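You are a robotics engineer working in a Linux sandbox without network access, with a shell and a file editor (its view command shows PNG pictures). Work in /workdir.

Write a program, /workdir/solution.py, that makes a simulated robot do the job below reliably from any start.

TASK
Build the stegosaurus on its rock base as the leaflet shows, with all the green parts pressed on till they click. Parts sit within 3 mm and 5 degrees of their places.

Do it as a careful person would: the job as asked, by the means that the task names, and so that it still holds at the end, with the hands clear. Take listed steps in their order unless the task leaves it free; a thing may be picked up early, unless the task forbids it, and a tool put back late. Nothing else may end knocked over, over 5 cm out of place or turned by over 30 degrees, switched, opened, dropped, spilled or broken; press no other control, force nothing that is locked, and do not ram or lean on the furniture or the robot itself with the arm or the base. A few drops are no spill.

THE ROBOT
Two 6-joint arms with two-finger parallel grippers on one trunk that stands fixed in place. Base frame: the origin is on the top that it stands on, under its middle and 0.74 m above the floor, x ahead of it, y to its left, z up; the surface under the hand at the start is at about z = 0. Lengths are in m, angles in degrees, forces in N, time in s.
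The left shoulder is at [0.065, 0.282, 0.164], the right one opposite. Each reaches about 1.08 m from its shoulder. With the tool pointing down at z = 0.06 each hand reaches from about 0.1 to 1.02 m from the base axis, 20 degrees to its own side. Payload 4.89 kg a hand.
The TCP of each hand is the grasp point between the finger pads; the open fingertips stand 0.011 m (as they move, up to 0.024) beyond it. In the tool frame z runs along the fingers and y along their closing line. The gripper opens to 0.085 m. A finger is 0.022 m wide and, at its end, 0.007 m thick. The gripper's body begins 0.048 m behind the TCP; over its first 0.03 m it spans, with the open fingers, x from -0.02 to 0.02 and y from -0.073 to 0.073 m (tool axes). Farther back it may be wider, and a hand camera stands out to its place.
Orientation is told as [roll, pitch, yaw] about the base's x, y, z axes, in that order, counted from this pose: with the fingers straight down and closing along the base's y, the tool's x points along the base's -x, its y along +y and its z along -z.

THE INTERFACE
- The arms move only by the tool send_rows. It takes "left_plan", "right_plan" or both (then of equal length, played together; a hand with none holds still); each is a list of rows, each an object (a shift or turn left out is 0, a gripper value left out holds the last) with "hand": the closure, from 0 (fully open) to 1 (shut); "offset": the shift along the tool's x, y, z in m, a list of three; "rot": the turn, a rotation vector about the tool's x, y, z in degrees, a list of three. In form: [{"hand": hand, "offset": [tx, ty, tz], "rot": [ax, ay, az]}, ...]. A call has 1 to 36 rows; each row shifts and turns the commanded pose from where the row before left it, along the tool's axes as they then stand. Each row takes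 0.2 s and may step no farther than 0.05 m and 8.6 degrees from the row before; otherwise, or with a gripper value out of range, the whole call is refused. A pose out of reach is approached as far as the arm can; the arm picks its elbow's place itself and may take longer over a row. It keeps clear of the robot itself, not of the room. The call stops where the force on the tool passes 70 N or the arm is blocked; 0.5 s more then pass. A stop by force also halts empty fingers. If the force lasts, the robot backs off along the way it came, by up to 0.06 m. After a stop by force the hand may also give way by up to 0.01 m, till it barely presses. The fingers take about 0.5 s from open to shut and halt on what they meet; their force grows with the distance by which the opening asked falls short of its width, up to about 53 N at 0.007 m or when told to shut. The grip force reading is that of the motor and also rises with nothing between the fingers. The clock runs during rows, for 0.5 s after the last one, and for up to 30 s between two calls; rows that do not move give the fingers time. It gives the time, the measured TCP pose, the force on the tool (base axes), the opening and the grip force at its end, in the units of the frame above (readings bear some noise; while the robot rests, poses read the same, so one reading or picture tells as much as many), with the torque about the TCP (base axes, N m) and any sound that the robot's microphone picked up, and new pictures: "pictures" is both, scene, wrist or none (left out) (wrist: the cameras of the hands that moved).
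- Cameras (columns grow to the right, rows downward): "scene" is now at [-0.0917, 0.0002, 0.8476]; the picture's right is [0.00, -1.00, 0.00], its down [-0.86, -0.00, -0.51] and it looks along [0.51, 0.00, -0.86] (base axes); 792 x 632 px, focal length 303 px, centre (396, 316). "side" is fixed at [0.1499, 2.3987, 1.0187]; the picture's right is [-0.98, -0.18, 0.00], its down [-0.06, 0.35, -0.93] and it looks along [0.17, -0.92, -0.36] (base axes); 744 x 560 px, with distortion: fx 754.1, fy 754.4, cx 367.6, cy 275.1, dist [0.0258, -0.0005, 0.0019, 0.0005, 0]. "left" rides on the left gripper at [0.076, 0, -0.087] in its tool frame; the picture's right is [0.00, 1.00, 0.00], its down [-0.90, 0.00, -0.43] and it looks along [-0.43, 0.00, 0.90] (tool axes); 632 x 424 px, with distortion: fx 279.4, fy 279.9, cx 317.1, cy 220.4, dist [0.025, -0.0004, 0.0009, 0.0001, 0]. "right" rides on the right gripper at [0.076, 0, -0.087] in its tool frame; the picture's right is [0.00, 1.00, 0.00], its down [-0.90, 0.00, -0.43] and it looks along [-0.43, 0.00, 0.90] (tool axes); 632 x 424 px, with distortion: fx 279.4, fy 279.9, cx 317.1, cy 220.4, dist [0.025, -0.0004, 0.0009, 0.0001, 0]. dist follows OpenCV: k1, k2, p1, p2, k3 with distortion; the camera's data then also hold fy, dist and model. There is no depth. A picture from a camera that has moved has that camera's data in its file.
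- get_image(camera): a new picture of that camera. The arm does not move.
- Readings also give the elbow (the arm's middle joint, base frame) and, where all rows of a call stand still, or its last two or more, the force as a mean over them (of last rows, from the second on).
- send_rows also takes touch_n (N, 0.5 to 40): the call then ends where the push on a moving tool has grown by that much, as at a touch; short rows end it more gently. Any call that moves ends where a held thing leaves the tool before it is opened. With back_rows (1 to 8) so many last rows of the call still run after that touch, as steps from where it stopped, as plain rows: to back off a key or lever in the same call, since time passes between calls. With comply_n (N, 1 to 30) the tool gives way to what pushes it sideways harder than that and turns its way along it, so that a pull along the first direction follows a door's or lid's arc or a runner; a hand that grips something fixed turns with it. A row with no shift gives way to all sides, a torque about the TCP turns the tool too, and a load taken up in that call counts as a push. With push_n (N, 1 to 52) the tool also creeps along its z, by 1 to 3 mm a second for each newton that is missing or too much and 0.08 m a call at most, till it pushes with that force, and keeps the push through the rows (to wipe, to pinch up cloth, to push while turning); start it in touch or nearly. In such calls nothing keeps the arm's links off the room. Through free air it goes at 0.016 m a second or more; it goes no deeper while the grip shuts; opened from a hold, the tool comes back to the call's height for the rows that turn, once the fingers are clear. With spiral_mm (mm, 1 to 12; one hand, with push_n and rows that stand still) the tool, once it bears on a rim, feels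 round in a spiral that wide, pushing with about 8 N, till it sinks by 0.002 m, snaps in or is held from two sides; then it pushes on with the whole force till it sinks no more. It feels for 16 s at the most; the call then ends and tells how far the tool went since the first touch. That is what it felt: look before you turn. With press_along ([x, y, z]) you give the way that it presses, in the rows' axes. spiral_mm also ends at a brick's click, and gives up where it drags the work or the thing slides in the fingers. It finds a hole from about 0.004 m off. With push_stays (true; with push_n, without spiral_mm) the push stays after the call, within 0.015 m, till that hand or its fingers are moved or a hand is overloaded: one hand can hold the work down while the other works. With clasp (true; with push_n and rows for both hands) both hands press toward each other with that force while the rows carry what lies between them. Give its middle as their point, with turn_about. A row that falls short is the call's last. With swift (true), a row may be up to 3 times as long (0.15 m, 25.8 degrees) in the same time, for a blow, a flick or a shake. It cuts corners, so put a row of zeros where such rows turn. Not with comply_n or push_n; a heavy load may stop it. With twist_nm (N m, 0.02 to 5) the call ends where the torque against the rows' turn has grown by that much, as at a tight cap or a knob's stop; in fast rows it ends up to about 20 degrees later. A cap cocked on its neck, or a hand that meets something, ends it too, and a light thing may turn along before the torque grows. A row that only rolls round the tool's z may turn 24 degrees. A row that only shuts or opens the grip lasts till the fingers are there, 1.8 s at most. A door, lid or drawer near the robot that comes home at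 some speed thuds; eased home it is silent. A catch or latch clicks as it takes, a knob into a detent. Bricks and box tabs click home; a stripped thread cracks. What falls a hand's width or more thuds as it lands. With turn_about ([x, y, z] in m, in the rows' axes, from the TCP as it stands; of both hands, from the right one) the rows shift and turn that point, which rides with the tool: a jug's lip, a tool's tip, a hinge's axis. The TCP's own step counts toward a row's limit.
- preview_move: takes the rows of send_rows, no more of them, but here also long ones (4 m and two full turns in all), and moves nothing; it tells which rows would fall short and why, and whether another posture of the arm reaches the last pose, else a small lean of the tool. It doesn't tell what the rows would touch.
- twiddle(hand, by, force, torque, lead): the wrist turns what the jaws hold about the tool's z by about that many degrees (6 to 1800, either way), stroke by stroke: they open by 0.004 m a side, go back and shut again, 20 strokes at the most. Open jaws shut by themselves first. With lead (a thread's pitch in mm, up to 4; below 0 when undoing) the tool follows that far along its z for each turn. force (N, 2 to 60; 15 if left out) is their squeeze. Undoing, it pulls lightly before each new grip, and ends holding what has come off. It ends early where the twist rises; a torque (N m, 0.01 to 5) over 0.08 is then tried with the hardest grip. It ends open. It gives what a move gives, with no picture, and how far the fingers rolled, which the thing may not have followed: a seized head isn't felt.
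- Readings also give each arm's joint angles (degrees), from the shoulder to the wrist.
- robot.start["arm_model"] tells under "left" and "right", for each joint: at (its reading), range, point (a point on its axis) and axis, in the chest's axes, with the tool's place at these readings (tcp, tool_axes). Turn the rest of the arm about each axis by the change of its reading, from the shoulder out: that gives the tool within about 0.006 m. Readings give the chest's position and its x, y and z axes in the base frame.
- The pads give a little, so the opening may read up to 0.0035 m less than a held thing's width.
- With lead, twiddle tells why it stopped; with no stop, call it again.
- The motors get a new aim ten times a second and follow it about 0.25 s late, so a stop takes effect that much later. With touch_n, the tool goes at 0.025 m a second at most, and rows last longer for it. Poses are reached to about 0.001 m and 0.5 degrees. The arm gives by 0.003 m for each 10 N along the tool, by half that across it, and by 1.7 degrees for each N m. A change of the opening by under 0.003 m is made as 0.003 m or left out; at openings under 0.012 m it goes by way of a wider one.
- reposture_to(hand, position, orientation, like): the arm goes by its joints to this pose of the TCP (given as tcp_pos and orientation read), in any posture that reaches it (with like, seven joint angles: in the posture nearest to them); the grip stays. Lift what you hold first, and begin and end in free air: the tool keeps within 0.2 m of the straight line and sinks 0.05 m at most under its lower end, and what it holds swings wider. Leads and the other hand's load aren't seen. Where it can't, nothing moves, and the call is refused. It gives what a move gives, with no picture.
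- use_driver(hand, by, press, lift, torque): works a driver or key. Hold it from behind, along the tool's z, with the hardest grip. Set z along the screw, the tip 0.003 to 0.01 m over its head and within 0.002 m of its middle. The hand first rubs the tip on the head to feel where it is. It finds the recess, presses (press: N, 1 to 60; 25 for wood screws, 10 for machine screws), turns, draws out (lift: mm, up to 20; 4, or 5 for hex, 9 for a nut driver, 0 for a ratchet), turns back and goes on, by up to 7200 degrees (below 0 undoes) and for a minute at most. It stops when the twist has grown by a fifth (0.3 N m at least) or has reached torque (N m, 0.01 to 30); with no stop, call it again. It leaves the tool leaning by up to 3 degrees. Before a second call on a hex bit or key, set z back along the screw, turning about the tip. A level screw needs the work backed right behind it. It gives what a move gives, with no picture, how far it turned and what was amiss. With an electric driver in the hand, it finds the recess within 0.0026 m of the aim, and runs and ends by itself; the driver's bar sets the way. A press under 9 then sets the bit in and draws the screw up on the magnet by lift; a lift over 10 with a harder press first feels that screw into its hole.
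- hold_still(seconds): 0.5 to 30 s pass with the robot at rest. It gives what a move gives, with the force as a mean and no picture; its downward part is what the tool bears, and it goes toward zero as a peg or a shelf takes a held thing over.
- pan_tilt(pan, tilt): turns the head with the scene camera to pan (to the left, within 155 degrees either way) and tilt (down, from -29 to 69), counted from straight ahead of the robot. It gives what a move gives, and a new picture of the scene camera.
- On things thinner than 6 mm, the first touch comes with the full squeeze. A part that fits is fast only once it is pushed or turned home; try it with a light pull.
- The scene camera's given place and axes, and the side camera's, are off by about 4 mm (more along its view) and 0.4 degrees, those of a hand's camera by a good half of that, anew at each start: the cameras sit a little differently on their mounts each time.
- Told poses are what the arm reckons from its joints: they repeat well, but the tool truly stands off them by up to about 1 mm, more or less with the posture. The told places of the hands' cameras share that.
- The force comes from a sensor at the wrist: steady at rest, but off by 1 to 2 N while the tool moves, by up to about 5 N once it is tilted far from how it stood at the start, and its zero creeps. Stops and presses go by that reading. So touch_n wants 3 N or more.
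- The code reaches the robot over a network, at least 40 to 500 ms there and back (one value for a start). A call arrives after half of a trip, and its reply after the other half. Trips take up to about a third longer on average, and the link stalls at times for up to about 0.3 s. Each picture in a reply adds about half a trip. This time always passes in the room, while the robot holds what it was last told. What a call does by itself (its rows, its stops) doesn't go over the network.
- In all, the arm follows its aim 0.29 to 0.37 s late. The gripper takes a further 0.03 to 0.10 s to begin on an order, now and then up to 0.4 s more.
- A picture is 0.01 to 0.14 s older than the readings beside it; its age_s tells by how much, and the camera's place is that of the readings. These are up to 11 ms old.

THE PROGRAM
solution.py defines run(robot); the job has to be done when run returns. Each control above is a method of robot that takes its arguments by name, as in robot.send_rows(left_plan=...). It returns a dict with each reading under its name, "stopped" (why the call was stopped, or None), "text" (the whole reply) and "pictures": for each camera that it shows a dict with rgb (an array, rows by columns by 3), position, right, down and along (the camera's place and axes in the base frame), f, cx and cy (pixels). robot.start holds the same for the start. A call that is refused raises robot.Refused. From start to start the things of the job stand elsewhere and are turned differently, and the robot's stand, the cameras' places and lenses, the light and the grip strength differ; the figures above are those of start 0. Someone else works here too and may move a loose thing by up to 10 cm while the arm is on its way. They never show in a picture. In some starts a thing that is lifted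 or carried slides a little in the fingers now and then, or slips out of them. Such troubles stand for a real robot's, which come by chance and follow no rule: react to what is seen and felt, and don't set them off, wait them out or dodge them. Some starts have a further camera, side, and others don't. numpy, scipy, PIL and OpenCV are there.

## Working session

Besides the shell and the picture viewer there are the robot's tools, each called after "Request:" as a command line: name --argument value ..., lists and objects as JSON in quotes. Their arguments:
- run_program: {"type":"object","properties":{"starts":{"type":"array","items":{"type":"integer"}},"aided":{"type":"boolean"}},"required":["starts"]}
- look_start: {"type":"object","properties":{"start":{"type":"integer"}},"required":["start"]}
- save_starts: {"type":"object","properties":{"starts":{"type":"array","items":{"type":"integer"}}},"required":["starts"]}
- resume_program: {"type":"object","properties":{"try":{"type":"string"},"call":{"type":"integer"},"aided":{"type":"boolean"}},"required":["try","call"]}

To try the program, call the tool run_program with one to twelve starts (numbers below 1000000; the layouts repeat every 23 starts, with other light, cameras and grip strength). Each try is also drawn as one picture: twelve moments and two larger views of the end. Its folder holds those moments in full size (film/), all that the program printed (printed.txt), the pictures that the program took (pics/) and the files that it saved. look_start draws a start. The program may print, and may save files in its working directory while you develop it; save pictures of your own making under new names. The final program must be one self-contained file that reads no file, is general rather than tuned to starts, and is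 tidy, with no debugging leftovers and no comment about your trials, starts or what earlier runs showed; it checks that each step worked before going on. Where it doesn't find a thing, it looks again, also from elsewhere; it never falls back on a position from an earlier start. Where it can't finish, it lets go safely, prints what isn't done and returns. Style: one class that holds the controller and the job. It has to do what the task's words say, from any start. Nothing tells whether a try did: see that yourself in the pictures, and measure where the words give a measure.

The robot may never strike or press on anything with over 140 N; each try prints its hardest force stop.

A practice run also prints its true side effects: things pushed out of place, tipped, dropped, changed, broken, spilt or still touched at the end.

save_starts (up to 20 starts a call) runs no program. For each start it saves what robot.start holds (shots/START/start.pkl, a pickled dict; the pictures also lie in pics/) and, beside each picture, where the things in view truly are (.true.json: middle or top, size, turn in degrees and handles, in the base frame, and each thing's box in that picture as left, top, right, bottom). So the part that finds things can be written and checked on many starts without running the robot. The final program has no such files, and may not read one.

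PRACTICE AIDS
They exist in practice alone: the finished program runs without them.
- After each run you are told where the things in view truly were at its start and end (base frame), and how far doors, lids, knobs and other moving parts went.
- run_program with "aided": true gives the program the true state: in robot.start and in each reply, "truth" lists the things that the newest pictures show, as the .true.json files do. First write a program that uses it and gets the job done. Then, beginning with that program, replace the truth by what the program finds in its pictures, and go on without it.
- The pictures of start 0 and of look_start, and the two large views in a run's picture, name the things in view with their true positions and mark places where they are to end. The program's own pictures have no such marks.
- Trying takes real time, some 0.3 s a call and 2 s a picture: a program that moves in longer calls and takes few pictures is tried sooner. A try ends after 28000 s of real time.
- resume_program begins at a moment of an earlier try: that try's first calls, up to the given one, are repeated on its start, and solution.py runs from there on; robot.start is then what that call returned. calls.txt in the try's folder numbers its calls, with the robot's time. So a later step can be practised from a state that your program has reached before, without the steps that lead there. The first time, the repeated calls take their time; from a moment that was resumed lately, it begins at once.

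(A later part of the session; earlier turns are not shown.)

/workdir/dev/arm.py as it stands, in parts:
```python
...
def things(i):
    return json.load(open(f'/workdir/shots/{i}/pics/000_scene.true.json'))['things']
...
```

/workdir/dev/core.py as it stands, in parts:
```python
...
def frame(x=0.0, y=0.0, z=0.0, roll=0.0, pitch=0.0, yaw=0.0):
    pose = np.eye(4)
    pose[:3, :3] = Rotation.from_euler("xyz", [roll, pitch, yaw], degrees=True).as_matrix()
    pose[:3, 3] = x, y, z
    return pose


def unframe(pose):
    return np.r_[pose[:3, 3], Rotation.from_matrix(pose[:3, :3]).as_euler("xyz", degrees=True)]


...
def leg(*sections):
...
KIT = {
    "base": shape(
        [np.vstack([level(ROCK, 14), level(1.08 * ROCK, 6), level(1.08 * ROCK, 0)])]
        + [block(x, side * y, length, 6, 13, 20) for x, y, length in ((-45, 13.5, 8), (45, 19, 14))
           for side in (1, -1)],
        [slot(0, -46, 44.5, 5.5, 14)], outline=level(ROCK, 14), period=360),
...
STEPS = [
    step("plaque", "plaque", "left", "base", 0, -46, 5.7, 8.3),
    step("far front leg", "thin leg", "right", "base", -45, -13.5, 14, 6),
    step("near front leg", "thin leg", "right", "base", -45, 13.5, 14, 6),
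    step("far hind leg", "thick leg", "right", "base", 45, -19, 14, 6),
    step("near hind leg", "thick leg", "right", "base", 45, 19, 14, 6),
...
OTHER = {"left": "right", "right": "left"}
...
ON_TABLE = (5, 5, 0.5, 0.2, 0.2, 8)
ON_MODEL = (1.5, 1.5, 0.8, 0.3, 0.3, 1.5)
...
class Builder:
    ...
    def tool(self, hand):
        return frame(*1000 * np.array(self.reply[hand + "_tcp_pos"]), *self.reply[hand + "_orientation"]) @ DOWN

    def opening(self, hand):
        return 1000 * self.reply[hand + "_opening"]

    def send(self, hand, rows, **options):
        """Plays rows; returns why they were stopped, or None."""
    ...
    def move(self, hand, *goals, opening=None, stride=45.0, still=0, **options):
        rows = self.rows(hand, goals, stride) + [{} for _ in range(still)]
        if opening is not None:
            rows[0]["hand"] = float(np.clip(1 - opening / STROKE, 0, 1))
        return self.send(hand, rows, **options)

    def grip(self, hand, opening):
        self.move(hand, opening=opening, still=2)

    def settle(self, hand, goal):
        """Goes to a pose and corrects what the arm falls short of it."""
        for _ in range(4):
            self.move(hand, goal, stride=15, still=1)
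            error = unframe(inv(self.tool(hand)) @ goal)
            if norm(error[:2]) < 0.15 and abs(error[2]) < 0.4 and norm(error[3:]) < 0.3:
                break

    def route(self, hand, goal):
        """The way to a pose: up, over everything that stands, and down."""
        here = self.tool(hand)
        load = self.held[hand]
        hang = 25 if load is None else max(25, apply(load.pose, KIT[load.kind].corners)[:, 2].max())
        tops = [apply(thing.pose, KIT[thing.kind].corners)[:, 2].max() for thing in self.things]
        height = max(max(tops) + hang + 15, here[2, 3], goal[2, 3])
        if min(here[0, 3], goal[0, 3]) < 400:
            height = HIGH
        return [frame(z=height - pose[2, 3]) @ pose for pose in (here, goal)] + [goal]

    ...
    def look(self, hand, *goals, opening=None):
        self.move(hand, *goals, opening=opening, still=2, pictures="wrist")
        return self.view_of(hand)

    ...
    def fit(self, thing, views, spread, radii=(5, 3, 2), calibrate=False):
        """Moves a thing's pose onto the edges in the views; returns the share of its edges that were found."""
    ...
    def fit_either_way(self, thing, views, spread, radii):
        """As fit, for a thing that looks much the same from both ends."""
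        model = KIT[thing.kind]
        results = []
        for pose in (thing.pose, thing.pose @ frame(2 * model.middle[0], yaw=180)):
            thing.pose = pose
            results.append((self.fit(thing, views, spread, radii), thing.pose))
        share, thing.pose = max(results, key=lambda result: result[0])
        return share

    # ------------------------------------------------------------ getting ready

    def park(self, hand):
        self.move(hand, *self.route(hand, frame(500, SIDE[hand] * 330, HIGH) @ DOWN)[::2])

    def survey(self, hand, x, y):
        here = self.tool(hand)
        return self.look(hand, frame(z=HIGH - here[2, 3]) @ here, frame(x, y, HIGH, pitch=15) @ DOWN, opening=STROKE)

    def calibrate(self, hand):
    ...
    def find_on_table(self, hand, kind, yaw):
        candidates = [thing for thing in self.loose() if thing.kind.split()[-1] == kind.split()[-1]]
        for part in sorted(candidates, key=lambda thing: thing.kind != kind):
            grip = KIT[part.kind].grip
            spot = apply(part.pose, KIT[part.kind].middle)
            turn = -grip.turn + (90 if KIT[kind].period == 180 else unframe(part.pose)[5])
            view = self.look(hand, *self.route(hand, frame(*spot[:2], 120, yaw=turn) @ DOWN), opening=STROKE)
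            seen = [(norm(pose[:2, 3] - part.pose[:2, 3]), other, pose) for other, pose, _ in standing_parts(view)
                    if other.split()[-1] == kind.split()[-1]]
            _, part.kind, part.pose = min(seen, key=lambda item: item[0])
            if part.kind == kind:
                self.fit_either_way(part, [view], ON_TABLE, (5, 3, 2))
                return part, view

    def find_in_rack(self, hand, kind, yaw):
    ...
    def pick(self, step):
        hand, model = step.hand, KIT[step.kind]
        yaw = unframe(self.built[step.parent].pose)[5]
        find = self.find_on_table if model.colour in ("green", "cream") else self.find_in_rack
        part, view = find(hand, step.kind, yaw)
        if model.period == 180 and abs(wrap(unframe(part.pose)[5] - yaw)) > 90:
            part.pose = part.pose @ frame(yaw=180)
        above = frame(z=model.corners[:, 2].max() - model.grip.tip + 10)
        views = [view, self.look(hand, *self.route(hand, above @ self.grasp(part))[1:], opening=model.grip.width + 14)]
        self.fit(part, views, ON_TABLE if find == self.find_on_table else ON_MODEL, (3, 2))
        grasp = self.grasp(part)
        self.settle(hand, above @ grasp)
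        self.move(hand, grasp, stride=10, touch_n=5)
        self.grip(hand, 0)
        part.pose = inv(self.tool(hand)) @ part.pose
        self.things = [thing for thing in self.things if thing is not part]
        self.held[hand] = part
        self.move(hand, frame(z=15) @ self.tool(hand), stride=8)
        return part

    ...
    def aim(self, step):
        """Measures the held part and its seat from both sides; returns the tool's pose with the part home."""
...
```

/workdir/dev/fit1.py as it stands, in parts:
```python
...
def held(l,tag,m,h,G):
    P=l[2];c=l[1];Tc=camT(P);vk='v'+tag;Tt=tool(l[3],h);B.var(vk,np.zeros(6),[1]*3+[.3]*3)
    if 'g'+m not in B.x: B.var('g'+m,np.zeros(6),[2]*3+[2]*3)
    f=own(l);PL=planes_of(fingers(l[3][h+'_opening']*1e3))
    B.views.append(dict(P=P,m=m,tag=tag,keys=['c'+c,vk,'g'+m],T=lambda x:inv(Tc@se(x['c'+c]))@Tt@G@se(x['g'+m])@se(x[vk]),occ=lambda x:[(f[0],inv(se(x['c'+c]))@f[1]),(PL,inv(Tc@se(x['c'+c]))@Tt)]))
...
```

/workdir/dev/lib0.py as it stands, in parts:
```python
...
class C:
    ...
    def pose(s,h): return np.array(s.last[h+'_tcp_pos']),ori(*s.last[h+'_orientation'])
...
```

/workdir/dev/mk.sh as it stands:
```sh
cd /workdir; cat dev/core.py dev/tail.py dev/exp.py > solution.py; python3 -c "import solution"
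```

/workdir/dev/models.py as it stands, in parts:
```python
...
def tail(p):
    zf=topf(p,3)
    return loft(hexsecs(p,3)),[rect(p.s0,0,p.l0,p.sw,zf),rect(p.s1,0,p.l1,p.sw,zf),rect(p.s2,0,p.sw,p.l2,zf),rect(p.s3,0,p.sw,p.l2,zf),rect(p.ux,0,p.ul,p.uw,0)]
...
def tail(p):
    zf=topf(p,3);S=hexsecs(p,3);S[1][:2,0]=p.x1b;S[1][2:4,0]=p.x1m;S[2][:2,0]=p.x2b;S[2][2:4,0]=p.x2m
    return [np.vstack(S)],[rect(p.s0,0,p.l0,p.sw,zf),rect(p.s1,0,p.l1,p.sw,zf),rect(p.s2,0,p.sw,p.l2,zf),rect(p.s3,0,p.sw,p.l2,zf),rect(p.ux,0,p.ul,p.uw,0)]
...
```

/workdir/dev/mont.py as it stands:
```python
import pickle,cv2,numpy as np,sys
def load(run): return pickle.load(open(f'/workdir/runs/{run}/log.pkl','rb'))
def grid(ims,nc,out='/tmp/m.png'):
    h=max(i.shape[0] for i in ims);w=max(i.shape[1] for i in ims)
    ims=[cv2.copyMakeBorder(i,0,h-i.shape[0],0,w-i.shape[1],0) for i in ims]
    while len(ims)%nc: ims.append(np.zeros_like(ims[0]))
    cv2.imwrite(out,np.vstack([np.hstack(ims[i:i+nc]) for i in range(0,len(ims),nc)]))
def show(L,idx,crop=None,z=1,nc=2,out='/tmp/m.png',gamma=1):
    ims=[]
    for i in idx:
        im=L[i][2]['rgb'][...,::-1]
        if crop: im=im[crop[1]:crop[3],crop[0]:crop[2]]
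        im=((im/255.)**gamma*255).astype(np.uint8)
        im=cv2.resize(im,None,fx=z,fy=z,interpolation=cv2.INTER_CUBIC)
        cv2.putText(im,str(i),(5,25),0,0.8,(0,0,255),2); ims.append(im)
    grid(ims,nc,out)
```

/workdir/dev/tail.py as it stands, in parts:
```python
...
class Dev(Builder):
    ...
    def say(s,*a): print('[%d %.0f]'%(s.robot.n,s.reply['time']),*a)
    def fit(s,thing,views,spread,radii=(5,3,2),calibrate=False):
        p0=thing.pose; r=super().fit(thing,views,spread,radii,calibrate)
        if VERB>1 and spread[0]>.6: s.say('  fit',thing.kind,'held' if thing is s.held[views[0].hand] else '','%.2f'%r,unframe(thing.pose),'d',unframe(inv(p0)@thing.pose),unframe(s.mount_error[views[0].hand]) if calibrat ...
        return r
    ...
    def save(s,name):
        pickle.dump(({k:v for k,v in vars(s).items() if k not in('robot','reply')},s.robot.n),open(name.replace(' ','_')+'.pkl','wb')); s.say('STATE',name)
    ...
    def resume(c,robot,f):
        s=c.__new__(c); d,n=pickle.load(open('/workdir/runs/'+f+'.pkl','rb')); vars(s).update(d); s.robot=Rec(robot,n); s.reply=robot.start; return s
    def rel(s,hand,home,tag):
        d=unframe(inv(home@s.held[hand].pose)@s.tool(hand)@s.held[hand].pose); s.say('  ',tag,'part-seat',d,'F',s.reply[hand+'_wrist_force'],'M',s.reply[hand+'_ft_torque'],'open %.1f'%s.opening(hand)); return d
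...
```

```bash
cd /workdir && sed -n 300,398p dev/core.py; cat runs/011_start5/printed.txt | cut -c1-220 | head -80; cat shots/5/pics/*scene*.true.json 2>/dev/null | head -c 3500; ls shots/5 shots/5/pics
```

```text
    def attempt(yaw):
        pose = frame(*aim, yaw=yaw) @ frame(*-model.middle)
        drawn = silhouette(view, model.solids, pose, corner, blob.shape)
        if drawn.any():
            seen = point_at(view, np.argwhere(drawn).mean(0)[::-1] + corner, model.middle[2])
            pose[:2, 3] += (aim - seen)[:2]
            drawn = silhouette(view, model.solids, pose, corner, blob.shape)
        return (drawn & blob).sum() / (drawn | blob).sum(), yaw, pose, drawn.sum()

    if not 0.5 < attempt(0)[3] / blob.sum() < 2.2:
        return None, 0.0
    coarse = max((attempt(yaw) for yaw in range(0, model.period, 12)), key=lambda result: result[0])
    best = max((attempt(coarse[1] + turn) for turn in range(-8, 9, 2)), key=lambda result: result[0])
    return best[2], best[0]


def standing_parts(view):
    """(kind, pose, overlap) of the green parts and the belly that a view shows standing on the table."""
    found = []
    for colour in ("green", "cream"):
        mask = cv2.morphologyEx(colour_mask(view, colour), cv2.MORPH_OPEN, np.ones((3, 3), np.uint8))
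        for contour in cv2.findContours(mask, cv2.RETR_EXTERNAL, cv2.CHAIN_APPROX_NONE)[0]:
            x, y, width, height = cv2.boundingRect(contour)
            if cv2.contourArea(contour) < 40 or min(x, y) < 2 or x + width > mask.shape[1] - 2:
                continue
            margin = max(width, height) // 2
            corner = np.array([x - margin, y - margin])
            blob = np.zeros((height + 2 * margin, width + 2 * margin), np.uint8)
            blob = cv2.drawContours(blob, [contour - corner], 0, 1, -1) > 0
            matches = [(kind, *match_blob(view, blob, corner, kind))
                       for kind in KIT if getattr(KIT[kind], "colour", None) == colour]
            best = max(matches, key=lambda match: match[2])
            if best[2] > 0.68:
                found.append(best)
    return found


def find_outline(view, kind, xs, ys, yaws):
    """The pose on a grid at which a large thing's outline lies best on the picture's edges, and its score."""
    outline = KIT[kind].outline
    spans = [(a, b, int(norm(b - a) / 25) + 3) for a, b in zip(outline, np.roll(outline, 1, axis=0))]
    points = np.array([a + (b - a) * (k + 0.5) / count for a, b, count in spans for k in range(count)])
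    along = np.array([unit(b - a) for a, b, count in spans for _ in range(count)])
    image = np.log(cv2.GaussianBlur(view.image, (0, 0), 1.0) + 15)
    field = (((cv2.Sobel(image, -1, 1, 0) + 1j * cv2.Sobel(image, -1, 0, 1)) / 8) ** 2).mean(2)
    field = field / (abs(field) + 0.012 ** 2)
    field = np.dstack([field.real, field.imag]).astype(np.float32)
    grid = np.stack(np.meshgrid(xs, ys, [0]), -1).reshape(-1, 1, 3)
    best = None, -1.0
    for yaw in yaws:
        turn = frame(yaw=yaw)
        spots = grid + apply(turn, points)
        at = pixels(view, spots)
        heading = -(unit(pixels(view, spots + apply(turn, along)) - at) @ [1, 1j]) ** 2
        seen = sample(field, at)
        scores = (seen[..., 0] * heading.real + seen[..., 1] * heading.imag).mean(1)
        if scores.max() > best[1]:
            best = frame(*grid[scores.argmax(), 0], yaw=yaw), scores.max()
    return best


# ---------------------------------------------------------------- the job

def step(name, kind, hand, parent, x, y, z, depth):
    return Record(name=name, kind=kind, hand=hand, parent=parent, seat=frame(x, y, z), depth=depth)


# The leaflet's steps: what goes where on what, and how deep it sinks in.
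STEPS = [
    step("plaque", "plaque", "left", "base", 0, -46, 5.7, 8.3),
    step("far front leg", "thin leg", "right", "base", -45, -13.5, 14, 6),
    step("near front leg", "thin leg", "right", "base", -45, 13.5, 14, 6),
    step("far hind leg", "thick leg", "right", "base", 45, -19, 14, 6),
    step("near hind leg", "thick leg", "right", "base", 45, 19, 14, 6),
    step("belly", "belly", "right", "base", 0, 0, 50, 7),
    step("back", "back", "right", "belly", 0, 0, 24, 6),
    step("neck", "neck", "right", "belly", -71, 0, 24, 6),
    step("tail", "tail", "left", "belly", 71, 0, 24, 6),
    step("head", "head", "right", "neck", -73, 0, 5, 6),
    step("front orange plate", "orange plate", "left", "back", -38, 0, 23, 10),
    step("red plate", "red plate", "left", "back", 0, 0, 27, 10),
    step("hind orange plate", "orange plate", "left", "back", 38, 0, 23, 10),
    step("pink neck plate", "pink plate", "left", "neck", -40, 0, 10.5, 10),
    step("yellow neck plate", "yellow plate", "left", "neck", -12, 0, 14.2, 10),
    step("yellow tail plate", "yellow plate", "left", "tail", 16, 0, 14.7, 10),
    step("pink tail plate", "pink plate", "left", "tail", 46, 0, 12, 10),
    step("inner spike", "spike", "left", "tail", 76, 0, 9, 10),
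    step("outer spike", "spike", "left", "tail", 104, 0, 6.5, 10),
]
SIDE = {"left": 1, "right": -1}
OTHER = {"left": "right", "right": "left"}
HIGH = 320.0  # a height of the TCP at which the hand passes over the leaflet

# How far a pose may be off, along and about a thing's axes, before it is fitted to pictures.
ON_TABLE = (5, 5, 0.5, 0.2, 0.2, 8)
ON_MODEL = (1.5, 1.5, 0.8, 0.3, 0.3, 1.5)
IN_HAND = (1.5, 1.5, 0.5, 1.5, 1.5, 2)
MOUNT = (3, 3, 3, 0.4, 0.4, 0.4)

[4 15]   fit base  0.83 [482.32 -62.15   2.45   0.43   0.15 118.15] d [-1.15  2.48  2.45  0.43  0.15  1.15] 
[4 15]   fit base  0.29 [484.49 -57.1    0.3   -0.09  -0.24 -62.3 ] d [-0.52  1.75  0.3  -0.09 -0.24  0.7 ] 
[5 19]   fit base  0.85 [482.92 -61.34   2.46   0.39  -0.04 118.49] d [ 0.43 -0.91  0.02 -0.05 -0.19  0.35] [ 1.62 -0.11  0.2   0.25 -0.29 -0.46]
[6 22]   fit base  0.83 [483.25 -61.23   1.03   0.26  -0.01 118.68] d [-0.06 -0.35 -1.43 -0.13  0.03  0.19] [ 1.41 -0.83  1.37  0.24 -0.13 -0.55]
[7 26]   fit base  0.83 [483.33 -61.35   0.65   0.02  -0.01 118.31] d [-0.15 -0.02 -0.37 -0.24 -0.01 -0.37] [ 1.44 -1.28  1.76  0.12 -0.16 -0.15]
[8 29]   fit base  0.82 [483.29 -61.31   0.64   0.04   0.01 118.33] d [ 0.06  0.01 -0.02  0.02  0.02  0.02] [ 1.5  -1.23  1.72  0.15 -0.17 -0.19]
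[10 40]   fit base  0.92 [482.18 -62.78  -2.31  -0.04  -0.47 118.09] d [-0.77  1.68 -2.94 -0.08 -0.48 -0.25] 
[10 40]   fit base  0.32 [484.77 -58.6    0.23   0.     0.13 -62.04] d [ 0.15  2.58 -0.4   0.04  0.14 -0.37] 
[11 44]   fit base  0.89 [484.6  -63.23  -2.33   0.13  -0.4  117.79] d [-1.53 -1.92 -0.01  0.16  0.07 -0.29] [-3.15  0.92 -0.58  0.4   0.2   0.47]
[12 48]   fit base  0.88 [484.08 -63.02  -0.13   0.09  -0.02 118.4 ] d [ 0.44  0.36  2.19 -0.04  0.38  0.6 ] [-2.3   2.   -2.4   0.39  0.15 -0.22]
[13 51]   fit base  0.87 [483.89 -62.96  -0.16   0.09  -0.06 117.96] d [ 0.14  0.14 -0.03  0.01 -0.04 -0.44] [-1.69  1.69 -2.44  0.32 -0.02  0.17]
[14 54]   fit base  0.85 [483.87 -62.98  -0.21   0.1   -0.07 117.96] d [-0.01  0.03 -0.05  0.   -0.    0.01] [-1.86  1.65 -2.46  0.32  0.03  0.17]
[14 54] STATE ready
[15 56] ===== plaque
[16 62]   fit rack  0.93 [533.61 276.22   1.16   0.19  -0.1   98.31] d [ 0.59  2.33  1.16  0.19 -0.1  -0.69] 
[17 66]   fit plaque  0.88 [578.74 181.53   4.13   0.2   -0.6   98.75] d [-0.69 -0.86 -1.51  0.06  0.   -0.23] 
[24 77]   held open 4.8
[26 81]   fit plaque held 0.89 [  -2.68   -0.48   35.43 -179.9     0.52  179.9 ] d [ 2.22 -0.73 -0.09 -0.49  0.28  0.14] 
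[26 81]   fit base  0.84 [483.58 -62.7    0.34  -0.05   0.1  117.97] d [ 0.38  0.12  0.55 -0.15  0.17  0.01] 
[31 88]    above part-seat [-0.13 -0.68 10.45 -0.14  0.08 -0.07] F [-0.1, 0.0, -0.3] M [0.01, 0.0, -0.01] open 4.8
[31 88] STATE above plaque
[32 90]   TEXT left stopped in row 5 (left hand): the force on the tool changed by as much as was asked; the commanded pose now lies on the row's line, as far along as the tool got
[32 90]    touch part-seat [ 0.2  -0.12  6.86 -0.24  0.08 -0.07] F [0.4, -0.1, 0.6] M [-0.01, -0.02, 0.02] open 4.8
[33 98]   TEXT left the left tool went since the first touch: [-0.0027, 0.0, -0.0004] | stopped in row 3 (left hand): it sank and bears again, or is held from two sides; the commanded pose is now the measured one
[33 98]    spiral part-seat [ 1.92  2.01  6.38 -0.64 -0.12  1.03] F [0.2, -0.1, -0.5] M [0.04, 0.04, 0.0] open 4.8
[34 100]    push 10 part-seat [ 1.31  1.3  -0.92 -0.74 -0.22  0.93] F [-3.1, 1.8, 10.7] M [0.12, 0.12, -0.01] open 4.8
[35 103]    push 20 part-seat [ 0.85  1.21 -1.03 -0.74  0.08  0.83] F [-6.8, 5.7, 23.9] M [0.35, 0.34, -0.04] open 4.8
[36 106]    push 30 part-seat [ 0.8   1.12 -1.13 -0.74  0.08  0.83] F [-5.9, 4.8, 28.0] M [0.24, 0.26, -0.1] open 4.8
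[37 107]    eased part-seat [ 0.8   1.18 -1.24 -0.64  0.08  0.83] F [-8.4, 7.0, 27.0] M [-0.27, 0.01, -0.13] open 4.8
[40 112]   fit plaque  0.83 [522.7  -42.86   5.77   0.08   0.28 118.18] d [-0.84  2.14 -0.32  0.13  0.17  0.21] 
[40 112]   fit base  0.80 [481.81 -64.89  -0.42   0.41  -0.03 118.14] d [-1.1   2.59 -0.76  0.46 -0.13  0.17] 
[40 112]   RESULT [ 0.14 -0.4   0.82 -0.33  0.31  0.04]
[40 112] STATE done plaque
[41 118] ===== far front leg
[43 123]   fit thin leg  0.39 [ 630.64 -283.58   -0.12   -0.      0.07  126.82] d [  0.69   1.32  -0.12  -0.     0.07 -13.18] 
[43 123]   fit thin leg  0.40 [ 630.58 -283.63   -0.12    0.01   -0.06  -53.76] d [ -0.7   -1.38  -0.12   0.01  -0.06 -13.76] 
[44 126]   fit thin leg  0.40 [ 630.5  -283.34    0.13    0.02    0.18  128.39] d [ 0.28 -0.1   0.25  0.02  0.12  2.15] 
[51 137]   held open 22.4
[53 142]   fit thin leg held 0.47 [ -0.35  -0.62  45.7  178.81  -1.74  91.94] d [-0.14 -0.85 -0.53 -1.09  1.27 -1.73] 
[53 142]   fit base  0.72 [481.03 -63.07   0.84   0.21   0.11 118.46] d [ 1.98 -0.16  1.26 -0.2   0.14  0.31] 
[58 149]    above part-seat [ 0.48  0.14  8.43 -0.24 -0.13  0.3 ] F [0.3, 0.0, -0.3] M [-0.01, 0.04, -0.03] open 22.4
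[58 149] STATE above far front leg
[59 151]   TEXT right stopped in row 5 (right hand): the force on the tool changed by as much as was asked; the commanded pose now lies on the row's line, as far along as the tool got
[59 151]    touch part-seat [ 0.3   0.    6.03 -0.24 -0.13  0.3 ] F [0.9, -0.3, 0.0] M [0.04, 0.1, -0.01] open 22.4
[60 168]   TEXT right the right tool went since the first touch: [-0.0011, 0.0017, -0.001]
[60 168]    spiral part-seat [2.04 0.23 4.83 0.14 0.49 0.62] F [-1.2, -3.8, 7.8] M [-0.18, 0.1, -0.02] open 20.4
[61 171]    push 10 part-seat [ 3.31 -1.41  5.04 -0.06  0.48 -0.68] F [-0.1, -1.1, 9.7] M [-0.09, 0.14, -0.02] open 20.4
[62 173]    push 20 part-seat [ 3.37 -1.81  5.04 -0.05  0.28 -0.59] F [-1.2, 0.1, 20.9] M [-0.03, 0.09, -0.01] open 20.4
[63 176]    push 30 part-seat [ 3.81 -2.48  4.64 -0.26  0.37 -0.59] F [-0.8, 0.6, 29.2] M [-0.13, 0.14, -0.03] open 20.4
[64 177]    eased part-seat [ 3.85 -2.53  4.64 -0.16  0.37 -0.59] F [-0.2, -0.3, 27.2] M [-0.13, 0.14, -0.02] open 20.4
[67 182]   fit thin leg  0.06 [514.4  -95.49  15.13   0.24   0.16 118.26] d [ 0.56 -0.35  0.25  0.03  0.05 -0.19] 
[67 182]   fit base  0.86 [481.21 -63.2    0.38   0.01   0.03 118.49] d [-0.21 -0.1  -0.46 -0.2  -0.08  0.04] 
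[67 182]   RESULT [ 0.78 -0.27  0.73  0.23  0.13 -0.23]
[67 182] STATE done far front leg
[68 184] ===== near front leg
Traceback (most recent call last):
  File "solution.py", line 730, in run
    trial(b,st)
    ~~~~~^^^^^^
  File "solution.py", line 711, in trial
    part=b.pick(st); b.say('  held open %.1f'%b.opening(h)); home=b.aim(st)
  File "solution.py", line 644, in pick
    part, view = find(hand, step.kind, yaw)
    ^^^^^^^^^^
TypeError: cannot unpack non-iterable NoneType object
{"time_s": 0.0, "things": [{"name": "rock base", "centre": [0.485, -0.06, 0.011], "size": [0.222, 0.12, 0.021], "yaw": 118.0, "tilt": 0, "foot_top_z": [0.0, 0.021], "box": [357, 291, 429, 343]}, {"name": "model belly", "centre": [0.541, -0.377, 0.016], "size": [0.172, 0.058, 0.031], "yaw": 84.0, "tilt": 0, "foot_top_z": [0.0, 0.031], "box": [466, 283, 524, 302]}, {"name": "red back plate", "centre": [0.564, 0.282, 0.03], "size": [0.036, 0.005, 0.049], "yaw": 99.0, "tilt": 0, "foot_top_z": [0.005, 0.054], "box": [271, 295, 283, 305]}, {"name": "orange back plate", "centre": [0.519, 0.174, 0.026], "size": [0.03, 0.005, 0.042], "yaw": 99.0, "tilt": 0, "foot_top_z": [0.005, 0.047], "box": [308, 305, 318, 314]}, {"name": "orange back plate", "centre": [0.497, 0.322, 0.026], "size": [0.03, 0.005, 0.042], "yaw": 99.0, "tilt": 0, "foot_top_z": [0.005, 0.047], "box": [255, 316, 266, 324]}, {"name": "yellow back plate", "centre": [0.571, 0.232, 0.023], "size": [0.024, 0.005, 0.035], "yaw": 99.0, "tilt": 0, "foot_top_z": [0.005, 0.04], "box": [290, 294, 298, 301]}, {"name": "pink back plate", "centre": [0.504, 0.273, 0.02], "size": [0.019, 0.005, 0.03], "yaw": 99.0, "tilt": 0, "foot_top_z": [0.005, 0.035]}, {"name": "yellow back plate", "centre": [0.512, 0.223, 0.023], "size": [0.024, 0.005, 0.035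], "yaw": 99.0, "tilt": 0, "foot_top_z": [0.005, 0.04], "box": [292, 310, 300, 317]}, {"name": "pink back plate", "centre": [0.556, 0.331, 0.02], "size": [0.019, 0.005, 0.03], "yaw": 99.0, "tilt": 0, "foot_top_z": [0.005, 0.035], "box": [257, 302, 264, 308]}, {"name": "tail spike", "centre": [0.489, 0.372, 0.024], "size": [0.005, 0.034, 0.037], "yaw": 99.0, "tilt": 0, "foot_top_z": [0.005, 0.042], "box": [241, 316, 246, 328]}, {"name": "tail spike", "centre": [0.549, 0.381, 0.024], "size": [0.005, 0.034, 0.037], "yaw": 99.0, "tilt": 0, "foot_top_z": [0.005, 0.042]}, {"name": "title plaque", "centre": [0.579, 0.183, 0.018], "size": [0.052, 0.005, 0.025], "yaw": 99.0, "tilt": 0, "foot_top_z": [0.005, 0.03], "box": [302, 291, 320, 299]}, {"name": "thin leg", "centre": [0.631, -0.284, 0.022], "size": [0.022, 0.017, 0.043], "yaw": 92.0, "tilt": 0, "foot_top_z": [0.0, 0.043], "box": [454, 266, 463, 278]}, {"name": "thin leg", "centre": [0.605, -0.374, 0.022], "size": [0.022, 0.017, 0.043], "yaw": 90.0, "tilt": 0, "foot_top_z": [0.0, 0.043], "box": [483, 270, 493, 281]}, {"name": "thick leg", "centre": [0.643, -0.329, 0.022], "size": [0.034, 0.02, 0.043], "yaw": 103.0, "tilt": 0, "foot_top_z": [0.0, 0.043], "box": [467, 261, 478, 274]}, {"name": "thick leg", "centre": [0.65, -0.416, 0.022], "size": [0.034, 0.02, 0.043], "yaw": 91.0, "tilt": 0, "foot_top_z": [0.0, 0.043], "box": [492, 258, 504, 270]}]}shots/5:
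pics
start.pkl

shots/5/pics:
000_left.json
000_left.png
000_left.true.json
000_right.json
000_right.png
000_right.true.json
000_scene.json
000_scene.png
000_scene.true.json
000_side.json
000_side.png
000_side.true.json
```

```bash
cd /workdir && cat dev/arm.py dev/leaf.py; ls runs runs/011_start5 | head -60
```

```text
import sys; sys.path.insert(0,'/workdir/dev')
from ba import *
import json
def ori(r,p,y): return Rot.from_euler('xyz',[r,p,y],degrees=True).as_matrix()@R0
class Arm:
    def __init__(s,st,h):
        m=st['arm_model'][h];k=[0,1,3,4,5,6];c=np.array(st['chest position'])*1e3
        s.q0=np.array(m['at'])[k];s.p=np.array(m['point'])[k]*1e3+c;s.a=np.array(m['axis'])[k];s.T0=T4(np.array(m['tool_axes']).T,np.array(m['tcp'])*1e3+c)
    def fk(s,q):
        T=np.eye(4);P=[];A=[]
        for p,a,d in zip(s.p,s.a,q-s.q0):
            P.append(ap(T,p[None])[0]);A.append(T[:3,:3]@a);R=Rot.from_rotvec(a*d,degrees=True).as_matrix();T=T@T4(R,p-R@p)
        return T@s.T0,np.array(P),np.array(A)
    def ik(s,G,q=None):
        q=s.q0.copy() if q is None else q.copy()
        for i in range(60):
            T,P,A=s.fk(q);e=np.r_[G[:3,3]-T[:3,3],300*Rot.from_matrix(G[:3,:3]@T[:3,:3].T).as_rotvec()]
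            if np.linalg.norm(e)<.5: return q
            J=np.r_[np.cross(A,T[:3,3]-P).T,300*A.T];d=np.degrees(np.linalg.solve(J.T@J+100*np.eye(6),J.T@e));q+=d*min(1,25/abs(d).max())
        return None
    def links(s,q):
        T,P,A=s.fk(q);el=P[2]+A[1]*((P[1]-P[2])@A[1])
        return {'upper':(P[1],el,50),'shoulder':(P[0],P[1]+(P[1]-P[0])*.145,60),'fore':(P[2],P[3],42),'w1':(P[3],P[4],45),'w2':(P[4],P[5],45),'w3':(P[5],ap(T,np.array([[0,0,-60.]]))[0],42)}
def gap(T,L):
    B=T@se(np.array([0,0,0,-30.5,0,0.]));out={}
    for n,(a,b,r) in L.items():
        X=ap(inv(B),a+(b-a)*np.linspace(0,1,60)[:,None]);out[n]=np.linalg.norm(X-np.clip(X,[-210,0,0],[210,3,297]),axis=1).min()-r
    return out
LEAF=pickle.load(open('/workdir/dev/leaf.pkl','rb'));LEAF[13]=(316,30,94.4)
def things(i):
    return json.load(open(f'/workdir/shots/{i}/pics/000_scene.true.json'))['things']
if __name__=='__main__':
  for i in range(23):
    st=pickle.load(open(f'/workdir/shots/{i}/start.pkl','rb'));A={h:Arm(st,h) for h in('left','right')};T=planar(*LEAF[i]);s='%2d start %4.0f %4.0f|'%(i,*[min(gap(T,A[h].links(A[h].q0)).values()) for h in A])
    th=things(i);rack=[]
    def g(h,p,z): 
        q=A[h].ik(T4(ori(0,0,0),[p[0],p[1],z]));return min(gap(T,A[h].links(q)).values())
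    for t in th:
        c=np.array(t['centre'])*1e3
        if 'leg' in t['name']: s+=' leg %4.0f'%g('right',c,45)
        elif 'belly' in t['name']: s+=' belly %4.0f'%g('right',c,26)
        elif 'base' in t['name']: B=planar(c[0],c[1],t['yaw'])
        else: rack.append(g('left',c,42))
    s+=' rack %4.0f'%min(rack)
    for h,x,y,z in(('right',45,-19,55),('right',-144,0,105),('right',0,0,76),('left',0,-46,45),('left',-111,0,120),('left',175,0,110)):
        s+=' %s%d %4.0f'%(h[0],x,g(h,ap(B,np.array([[x,y,0.]]))[0],z))
    print(s)
import sys; sys.path.insert(0,'/workdir/dev')
from mont import *; from ba import *
import time
def prj(P,X):
    Q=dict(P); Q.setdefault('fy',P['f']); Q.setdefault('dist',np.zeros(5))
    return proj(Q,ap(inv(camT(P)),X),(0,-.5,-.5))
def vote(P,segs,x0,x1,y0,y1,yaws,res):
    img=cv2.GaussianBlur(P['rgb'].astype(np.float32),(0,0),.8); img=np.log(img+15)
    pts=[];dirs=[]
    for a,b,n in segs:
        a,b=np.array(a,float),np.array(b,float)
        for t in (np.arange(n)+.5)/n: pts.append(a+(b-a)*t);dirs.append((b-a)/np.linalg.norm(b-a))
    pts=np.array(pts);dirs=np.array(dirs)
    gx=cv2.Sobel(img,-1,1,0)/8;gy=cv2.Sobel(img,-1,0,1)/8
    F=((gx+1j*gy)**2).mean(2);F=F/(abs(F)+0.02**2);F=np.dstack([F.real,F.imag]).astype(np.float32)
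    G=np.stack(np.meshgrid(np.arange(x0,x1,res),np.arange(y0,y1,res),[0]),-1).reshape(-1,3)
    best=(-1,)
    for yaw in yaws:
        R=planar(0,0,yaw)[:3,:3];X=(G[:,None]+pts@R.T);sh=X.shape[:2]
        u=prj(P,X.reshape(-1,3));t=prj(P,(X+dirs@R.T).reshape(-1,3))-u;t=(t[:,0]+1j*t[:,1]).reshape(sh);t=-(t/abs(t))**2
        f=cv2.remap(F,u.reshape(*sh,2).astype(np.float32),None,cv2.INTER_LINEAR)
        s=(f[...,0]*t.real+f[...,1]*t.imag).mean(1);k=s.argmax()
        if s[k]>best[0]: best=(s[k],*G[k,:2],yaw)
    return best
C=np.array([[-210,0,0],[210,0,0],[210,150,255],[-210,150,255.]])
segs=[(C[0],C[1],14),(C[1],C[2],6),(C[2],C[3],14),(C[3],C[0],6)]
if __name__=='__main__':
    ims=[];out={}
    for i in range(23):
        P=pickle.load(open(f'/workdir/shots/{i}/start.pkl','rb'))['pictures']['scene'];t=time.time()
        b=vote(P,segs,180,380,-200,250,np.arange(70,111,2),5)
        b=vote(P,segs,b[1]-8,b[1]+8,b[2]-12,b[2]+12,np.arange(b[3]-2,b[3]+2,.4),1)
        T=planar(*b[1:]);W=ap(T,C);print(i,np.round(b,2),W[2].round(),W[3].round(),round(time.time()-t,1));out[i]=b[1:]
        im=P['rgb'][...,::-1].copy();u=prj(P,W)
        for q in u: cv2.circle(im,tuple(q.round().astype(int)),4,(0,0,255),1)
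        c=u.mean(0).astype(int);im=im[c[1]-60:c[1]+60,c[0]-200:c[0]+200].copy();cv2.putText(im,str(i),(5,20),0,0.7,(0,0,255),2);ims.append(im)
    grid(ims,4);pickle.dump(out,open('/workdir/dev/leaf.pkl','wb'))
runs:
003_start8
004_start0
005_start0
006_start0
007_start0
008_start0
009_start0
010_start1
010_start10
010_start11
010_start12
010_start2
010_start3
010_start4
010_start5
010_start6
010_start7
010_start8
010_start9
011_start5
012_start5

runs/011_start5:
above_far_front_leg.pkl
above_plaque.pkl
calls.txt
done_far_front_leg.pkl
done_plaque.pkl
film
film.png
pics
printed.txt
ready.pkl
solution.py
```

View /workdir/start0/pics/000_scene.png

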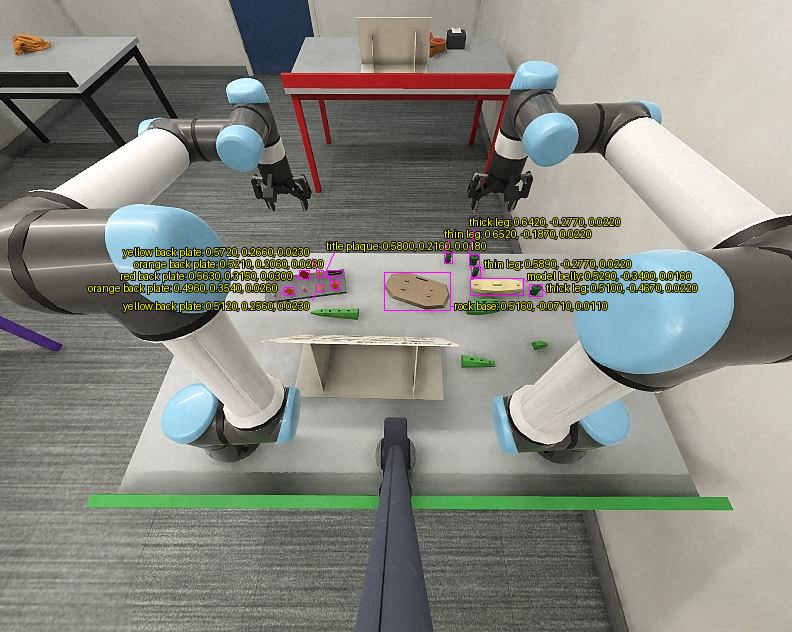

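```bash
cd /workdir && python3 - <<'E'
s=open('dev/core.py').read()
a=s.index('    def settle(self'); b=s.index('    def route(self')
s=s[:a]+s[b:]
s=s.replace('''            if part.kind == kind:
                self.fit_either_way(part, [view], ON_TABLE, (5, 3, 2))
                return part, view
''','''            if "leg" in kind:
                self.fit_leg(part, [view])
            else:
                self.fit_either_way(part, [view], ON_TABLE, (5, 3, 2))
            if part.kind == kind:
                return part, view
''')
s=s.replace('''    # ------------------------------------------------------------ getting ready
''','''    def fit_leg(self, leg, views):
        """As fit, for a leg whose kind and turn are not known yet."""
        x, y = leg.pose[:2, 3]
        results = []
        for leg.kind in ("thin leg", "thick leg"):
            for yaw in range(0, 180, 20):
                leg.pose = frame(x, y, yaw=yaw)
                results.append((self.fit(leg, views, (2, 2, 0.3, 0.2, 0.2, 8), (4, 2)), leg.kind, leg.pose))
        share, leg.kind, leg.pose = max(results, key=lambda result: result[0])
        return share

    # ------------------------------------------------------------ getting ready
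''')
s=s.replace("self.settle(hand, above @ grasp)\n        self.move(hand, grasp, stride=10, touch_n=5)","self.move(hand, above @ grasp, grasp, stride=10, touch_n=6)")
open('dev/core.py','w').write(s)
t=open('dev/tail.py').read()
t=t.replace("spread[0]>.6","spread[0]>.6 and spread[0]!=2")
open('dev/tail.py','w').write(t)
E
cat > dev/exp.py <<'E'
def trial(b,st,force=(10,15,20,25,30,40)):
    h=st.hand
    b.say('=====',st.name)
    part=b.pick(st); b.say('  held open %.1f'%b.opening(h)); home=b.aim(st)
    b.move(h,frame(z=st.depth+3)@home,stride=15,still=1); b.rel(h,home,'above'); b.save('above '+st.name)
    b.send(h,[{}]*6,push_n=5); d=b.rel(h,home,'push5')
    if d[2]>st.depth-1.5:
        b.send(h,[{}]*3,push_n=8,spiral_mm=3); d=b.rel(h,home,'spiral')
    for f in force:
        b.send(h,[{}]*8,push_n=f); d=b.rel(h,home,'push %d'%f)
        if 'click' in b.reply['text']: break
    b.send(h,[{}]*8,push_n=1); b.rel(h,home,'eased')
    part.pose=b.tool(h)@part.pose; b.held[h]=None; b.things.append(part); b.built[st.name]=part
    b.grip(h,KIT[st.kind].grip.width+9)
    part.pose=b.built[st.parent].pose@st.seat
    v=[b.look(h,frame(z=45)@b.tool(h),)]
    v.append(b.look(h,b.tool(h)@frame(y=45),opening=85))
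    b.fit(part,v,ON_MODEL); b.fit(b.built[st.parent],v,ON_MODEL); b.say('  RESULT',unframe(inv(b.built[st.parent].pose@st.seat)@part.pose))
    b.save('done '+st.name)
def run(robot):
    b=Dev.resume(robot,'011_start5/done_plaque')
    for st in STEPS[1:7]:
        b.park(OTHER[st.hand])
        trial(b,st)
E
sh dev/mk.sh; sed -n 38,42p runs/011_start5/calls.txt | cut -c1-150
```

```text
38 108.7 s send_rows
39 110.4 s send_rows
40 112.3 s send_rows
41 117.6 s send_rows
42 121.0 s send_rows
```

Request:
resume_program --try "011_start5" --call 40

```text
start 5: the program crashed; ended at 279 s after 66 calls; force stops 0; side effects: none; picture: runs/013_start5/film.png
truly, at the start (base frame, m): rock base middle [0.485, -0.06, 0.011], turned 118.0 degrees; model belly middle [0.541, -0.377, 0.016], turned 84.0 degrees; red back plate middle [0.564, 0.282, 0.03], turned 99.0 degrees; orange back plate middle [0.519, 0.174, 0.026], turned 99.0 degrees; orange back plate middle [0.497, 0.322, 0.026], turned 99.0 degrees; yellow back plate middle [0.571, 0.232, 0.023], turned 99.0 degrees; pink back plate middle [0.504, 0.273, 0.02], turned 99.0 degrees; yellow back plate middle [0.512, 0.223, 0.023], turned 99.0 degrees; pink back plate middle [0.556, 0.331, 0.02], turned 99.0 degrees; tail spike middle [0.489, 0.372, 0.024], turned 99.0 degrees; tail spike middle [0.549, 0.381, 0.024], turned 99.0 degrees; title plaque middle [0.579, 0.183, 0.018], turned 99.0 degrees; thin leg middle [0.631, -0.284, 0.022], turned 92.0 degrees; thin leg middle [0.605, -0.374, 0.022], turned 90.0 degrees; thick leg middle [0.643, -0.329, 0.022], turned 103.0 degrees; thick leg middle [0.65, -0.416, 0.022], turned 91.0 degrees
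truly, at the end (base frame, m): rock base middle [0.482, -0.062, 0.011], turned 118.0 degrees; model belly middle [0.541, -0.377, 0.016], turned 84.0 degrees; red back plate middle [0.564, 0.282, 0.03], turned 99.0 degrees; orange back plate middle [0.519, 0.174, 0.026], turned 99.0 degrees; orange back plate middle [0.497, 0.322, 0.026], turned 99.0 degrees; yellow back plate middle [0.571, 0.232, 0.023], turned 99.0 degrees; yellow back plate middle [0.512, 0.223, 0.023], turned 99.0 degrees; pink back plate middle [0.556, 0.331, 0.02], turned 99.0 degrees; tail spike middle [0.489, 0.372, 0.024], turned 99.0 degrees; tail spike middle [0.549, 0.381, 0.024], turned 99.0 degrees; title plaque middle [0.522, -0.042, 0.019], turned 118.0 degrees; thin leg middle [0.514, -0.097, 0.036], turned 118.0 degrees; thin leg middle [0.461, -0.119, 0.024], turned 104.0 degrees; thick leg middle [0.477, -0.015, 0.036], turned 118.0 degrees; thick leg middle [0.65, -0.416, 0.022], turned 91.0 degrees; model back middle [0.425, -0.292, 0.019], turned 87.0 degrees
 ===== far hind leg
[87 237]   fit thick leg  0.66 [ 642.93 -328.9    -0.29    0.16   -0.04  103.  ] d [-0.22 -0.28 -0.14  0.13  0.05  0.06] 
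[90 243]   held open 33.6
[92 248]   fit thick leg held 0.81 [   0.31    0.5    44.2  -179.71   -0.18   89.8 ] d [ 0.85 -0.12  0.39  0.13  0.02  0.3 ] 
[92 248]   fit base  0.60 [480.5  -63.24  -0.26   0.21   0.06 118.21] d [-0.32  0.26 -0.15  0.36 -0.16  0.01] 
[94 251]    above part-seat [ 0.16  0.43  8.88  0.09 -0.18  0.09] F [0.3, -0.2, -0.1] M [0.02, 0.04, -0.01] open 33.6
[94 251] STATE above far hind leg
[95 253]    push5 part-seat [-0.12  0.03  4.48 -0.01 -0.18  0.09] F [1.2, -0.5, 0.3] M [-0.02, 0.05, -0.02] open 33.6
[96 256]    push 10 part-seat [-0.13 -0.65  1.58 -0.01 -0.18  0.09] F [-0.9, -1.3, 10.2] M [-0.11, 0.14, 0.01] open 33.6
[97 258]    push 15 part-seat [-0.15 -0.61  1.48 -0.01  0.02 -0.11] F [-0.4, -2.5, 14.7] M [-0.14, 0.17, -0.01] open 33.6
[98 261]    push 20 part-seat [-0.25 -0.71  1.48  0.09  0.02 -0.01] F [-3.6, -3.4, 19.8] M [-0.12, 0.25, 0.04] open 33.6
[99 264]    push 25 part-seat [-0.15 -0.96  1.28 -0.11  0.12 -0.01] F [-2.0, -4.1, 24.1] M [-0.16, 0.18, 0.03] open 33.6
[100 266]   TEXT right heard: snap
[100 266]    push 30 part-seat [-0.4  -0.68  0.08 -0.21  0.12 -0.11] F [-4.2, -5.3, 29.6] M [-0.12, 0.08, -0.01] open 33.6
[101 269]    push 40 part-seat [-0.15 -2.74 -8.31 -0.51  0.02 -0.11] F [-2.2, -3.6, 33.5] M [-0.08, 0.12, 0.01] open 33.6
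[102 271]    eased part-seat [-0.1  -2.3  -8.41 -0.41 -0.08 -0.01] F [4.7, 1.1, 0.9] M [0.08, -0.11, 0.05] open 33.6
[105 277]   fit thick leg  0.78 [476.05 -14.29  14.34   0.27  -0.04 118.37] d [ 0.22 -0.16  0.71  0.06 -0.1   0.17] 
[105 277]   fit base  0.70 [480.57 -62.93  -0.12  -0.26   0.17 118.33] d [ 0.24 -0.21  0.15 -0.47  0.11  0.12] 
[105 277]   RESULT [-0.08 -0.17  0.49  0.53 -0.21  0.04]
[105 277] STATE done far hind leg
[106 278] ===== near hind leg
Traceback (most recent call last):
  File "solution.py", line 737, in run
    trial(b,st)
    ~~~~~^^^^^^
  File "solution.py", line 717, in trial
    part=b.pick(st); b.say('  held open %.1f'%b.opening(h)); home=b.aim(st)
  File "solution.py", line 651, in pick
    part, view = find(hand, step.kind, yaw)
    ^^^^^^^^^^
TypeError: cannot unpack non-iterable NoneType object
```

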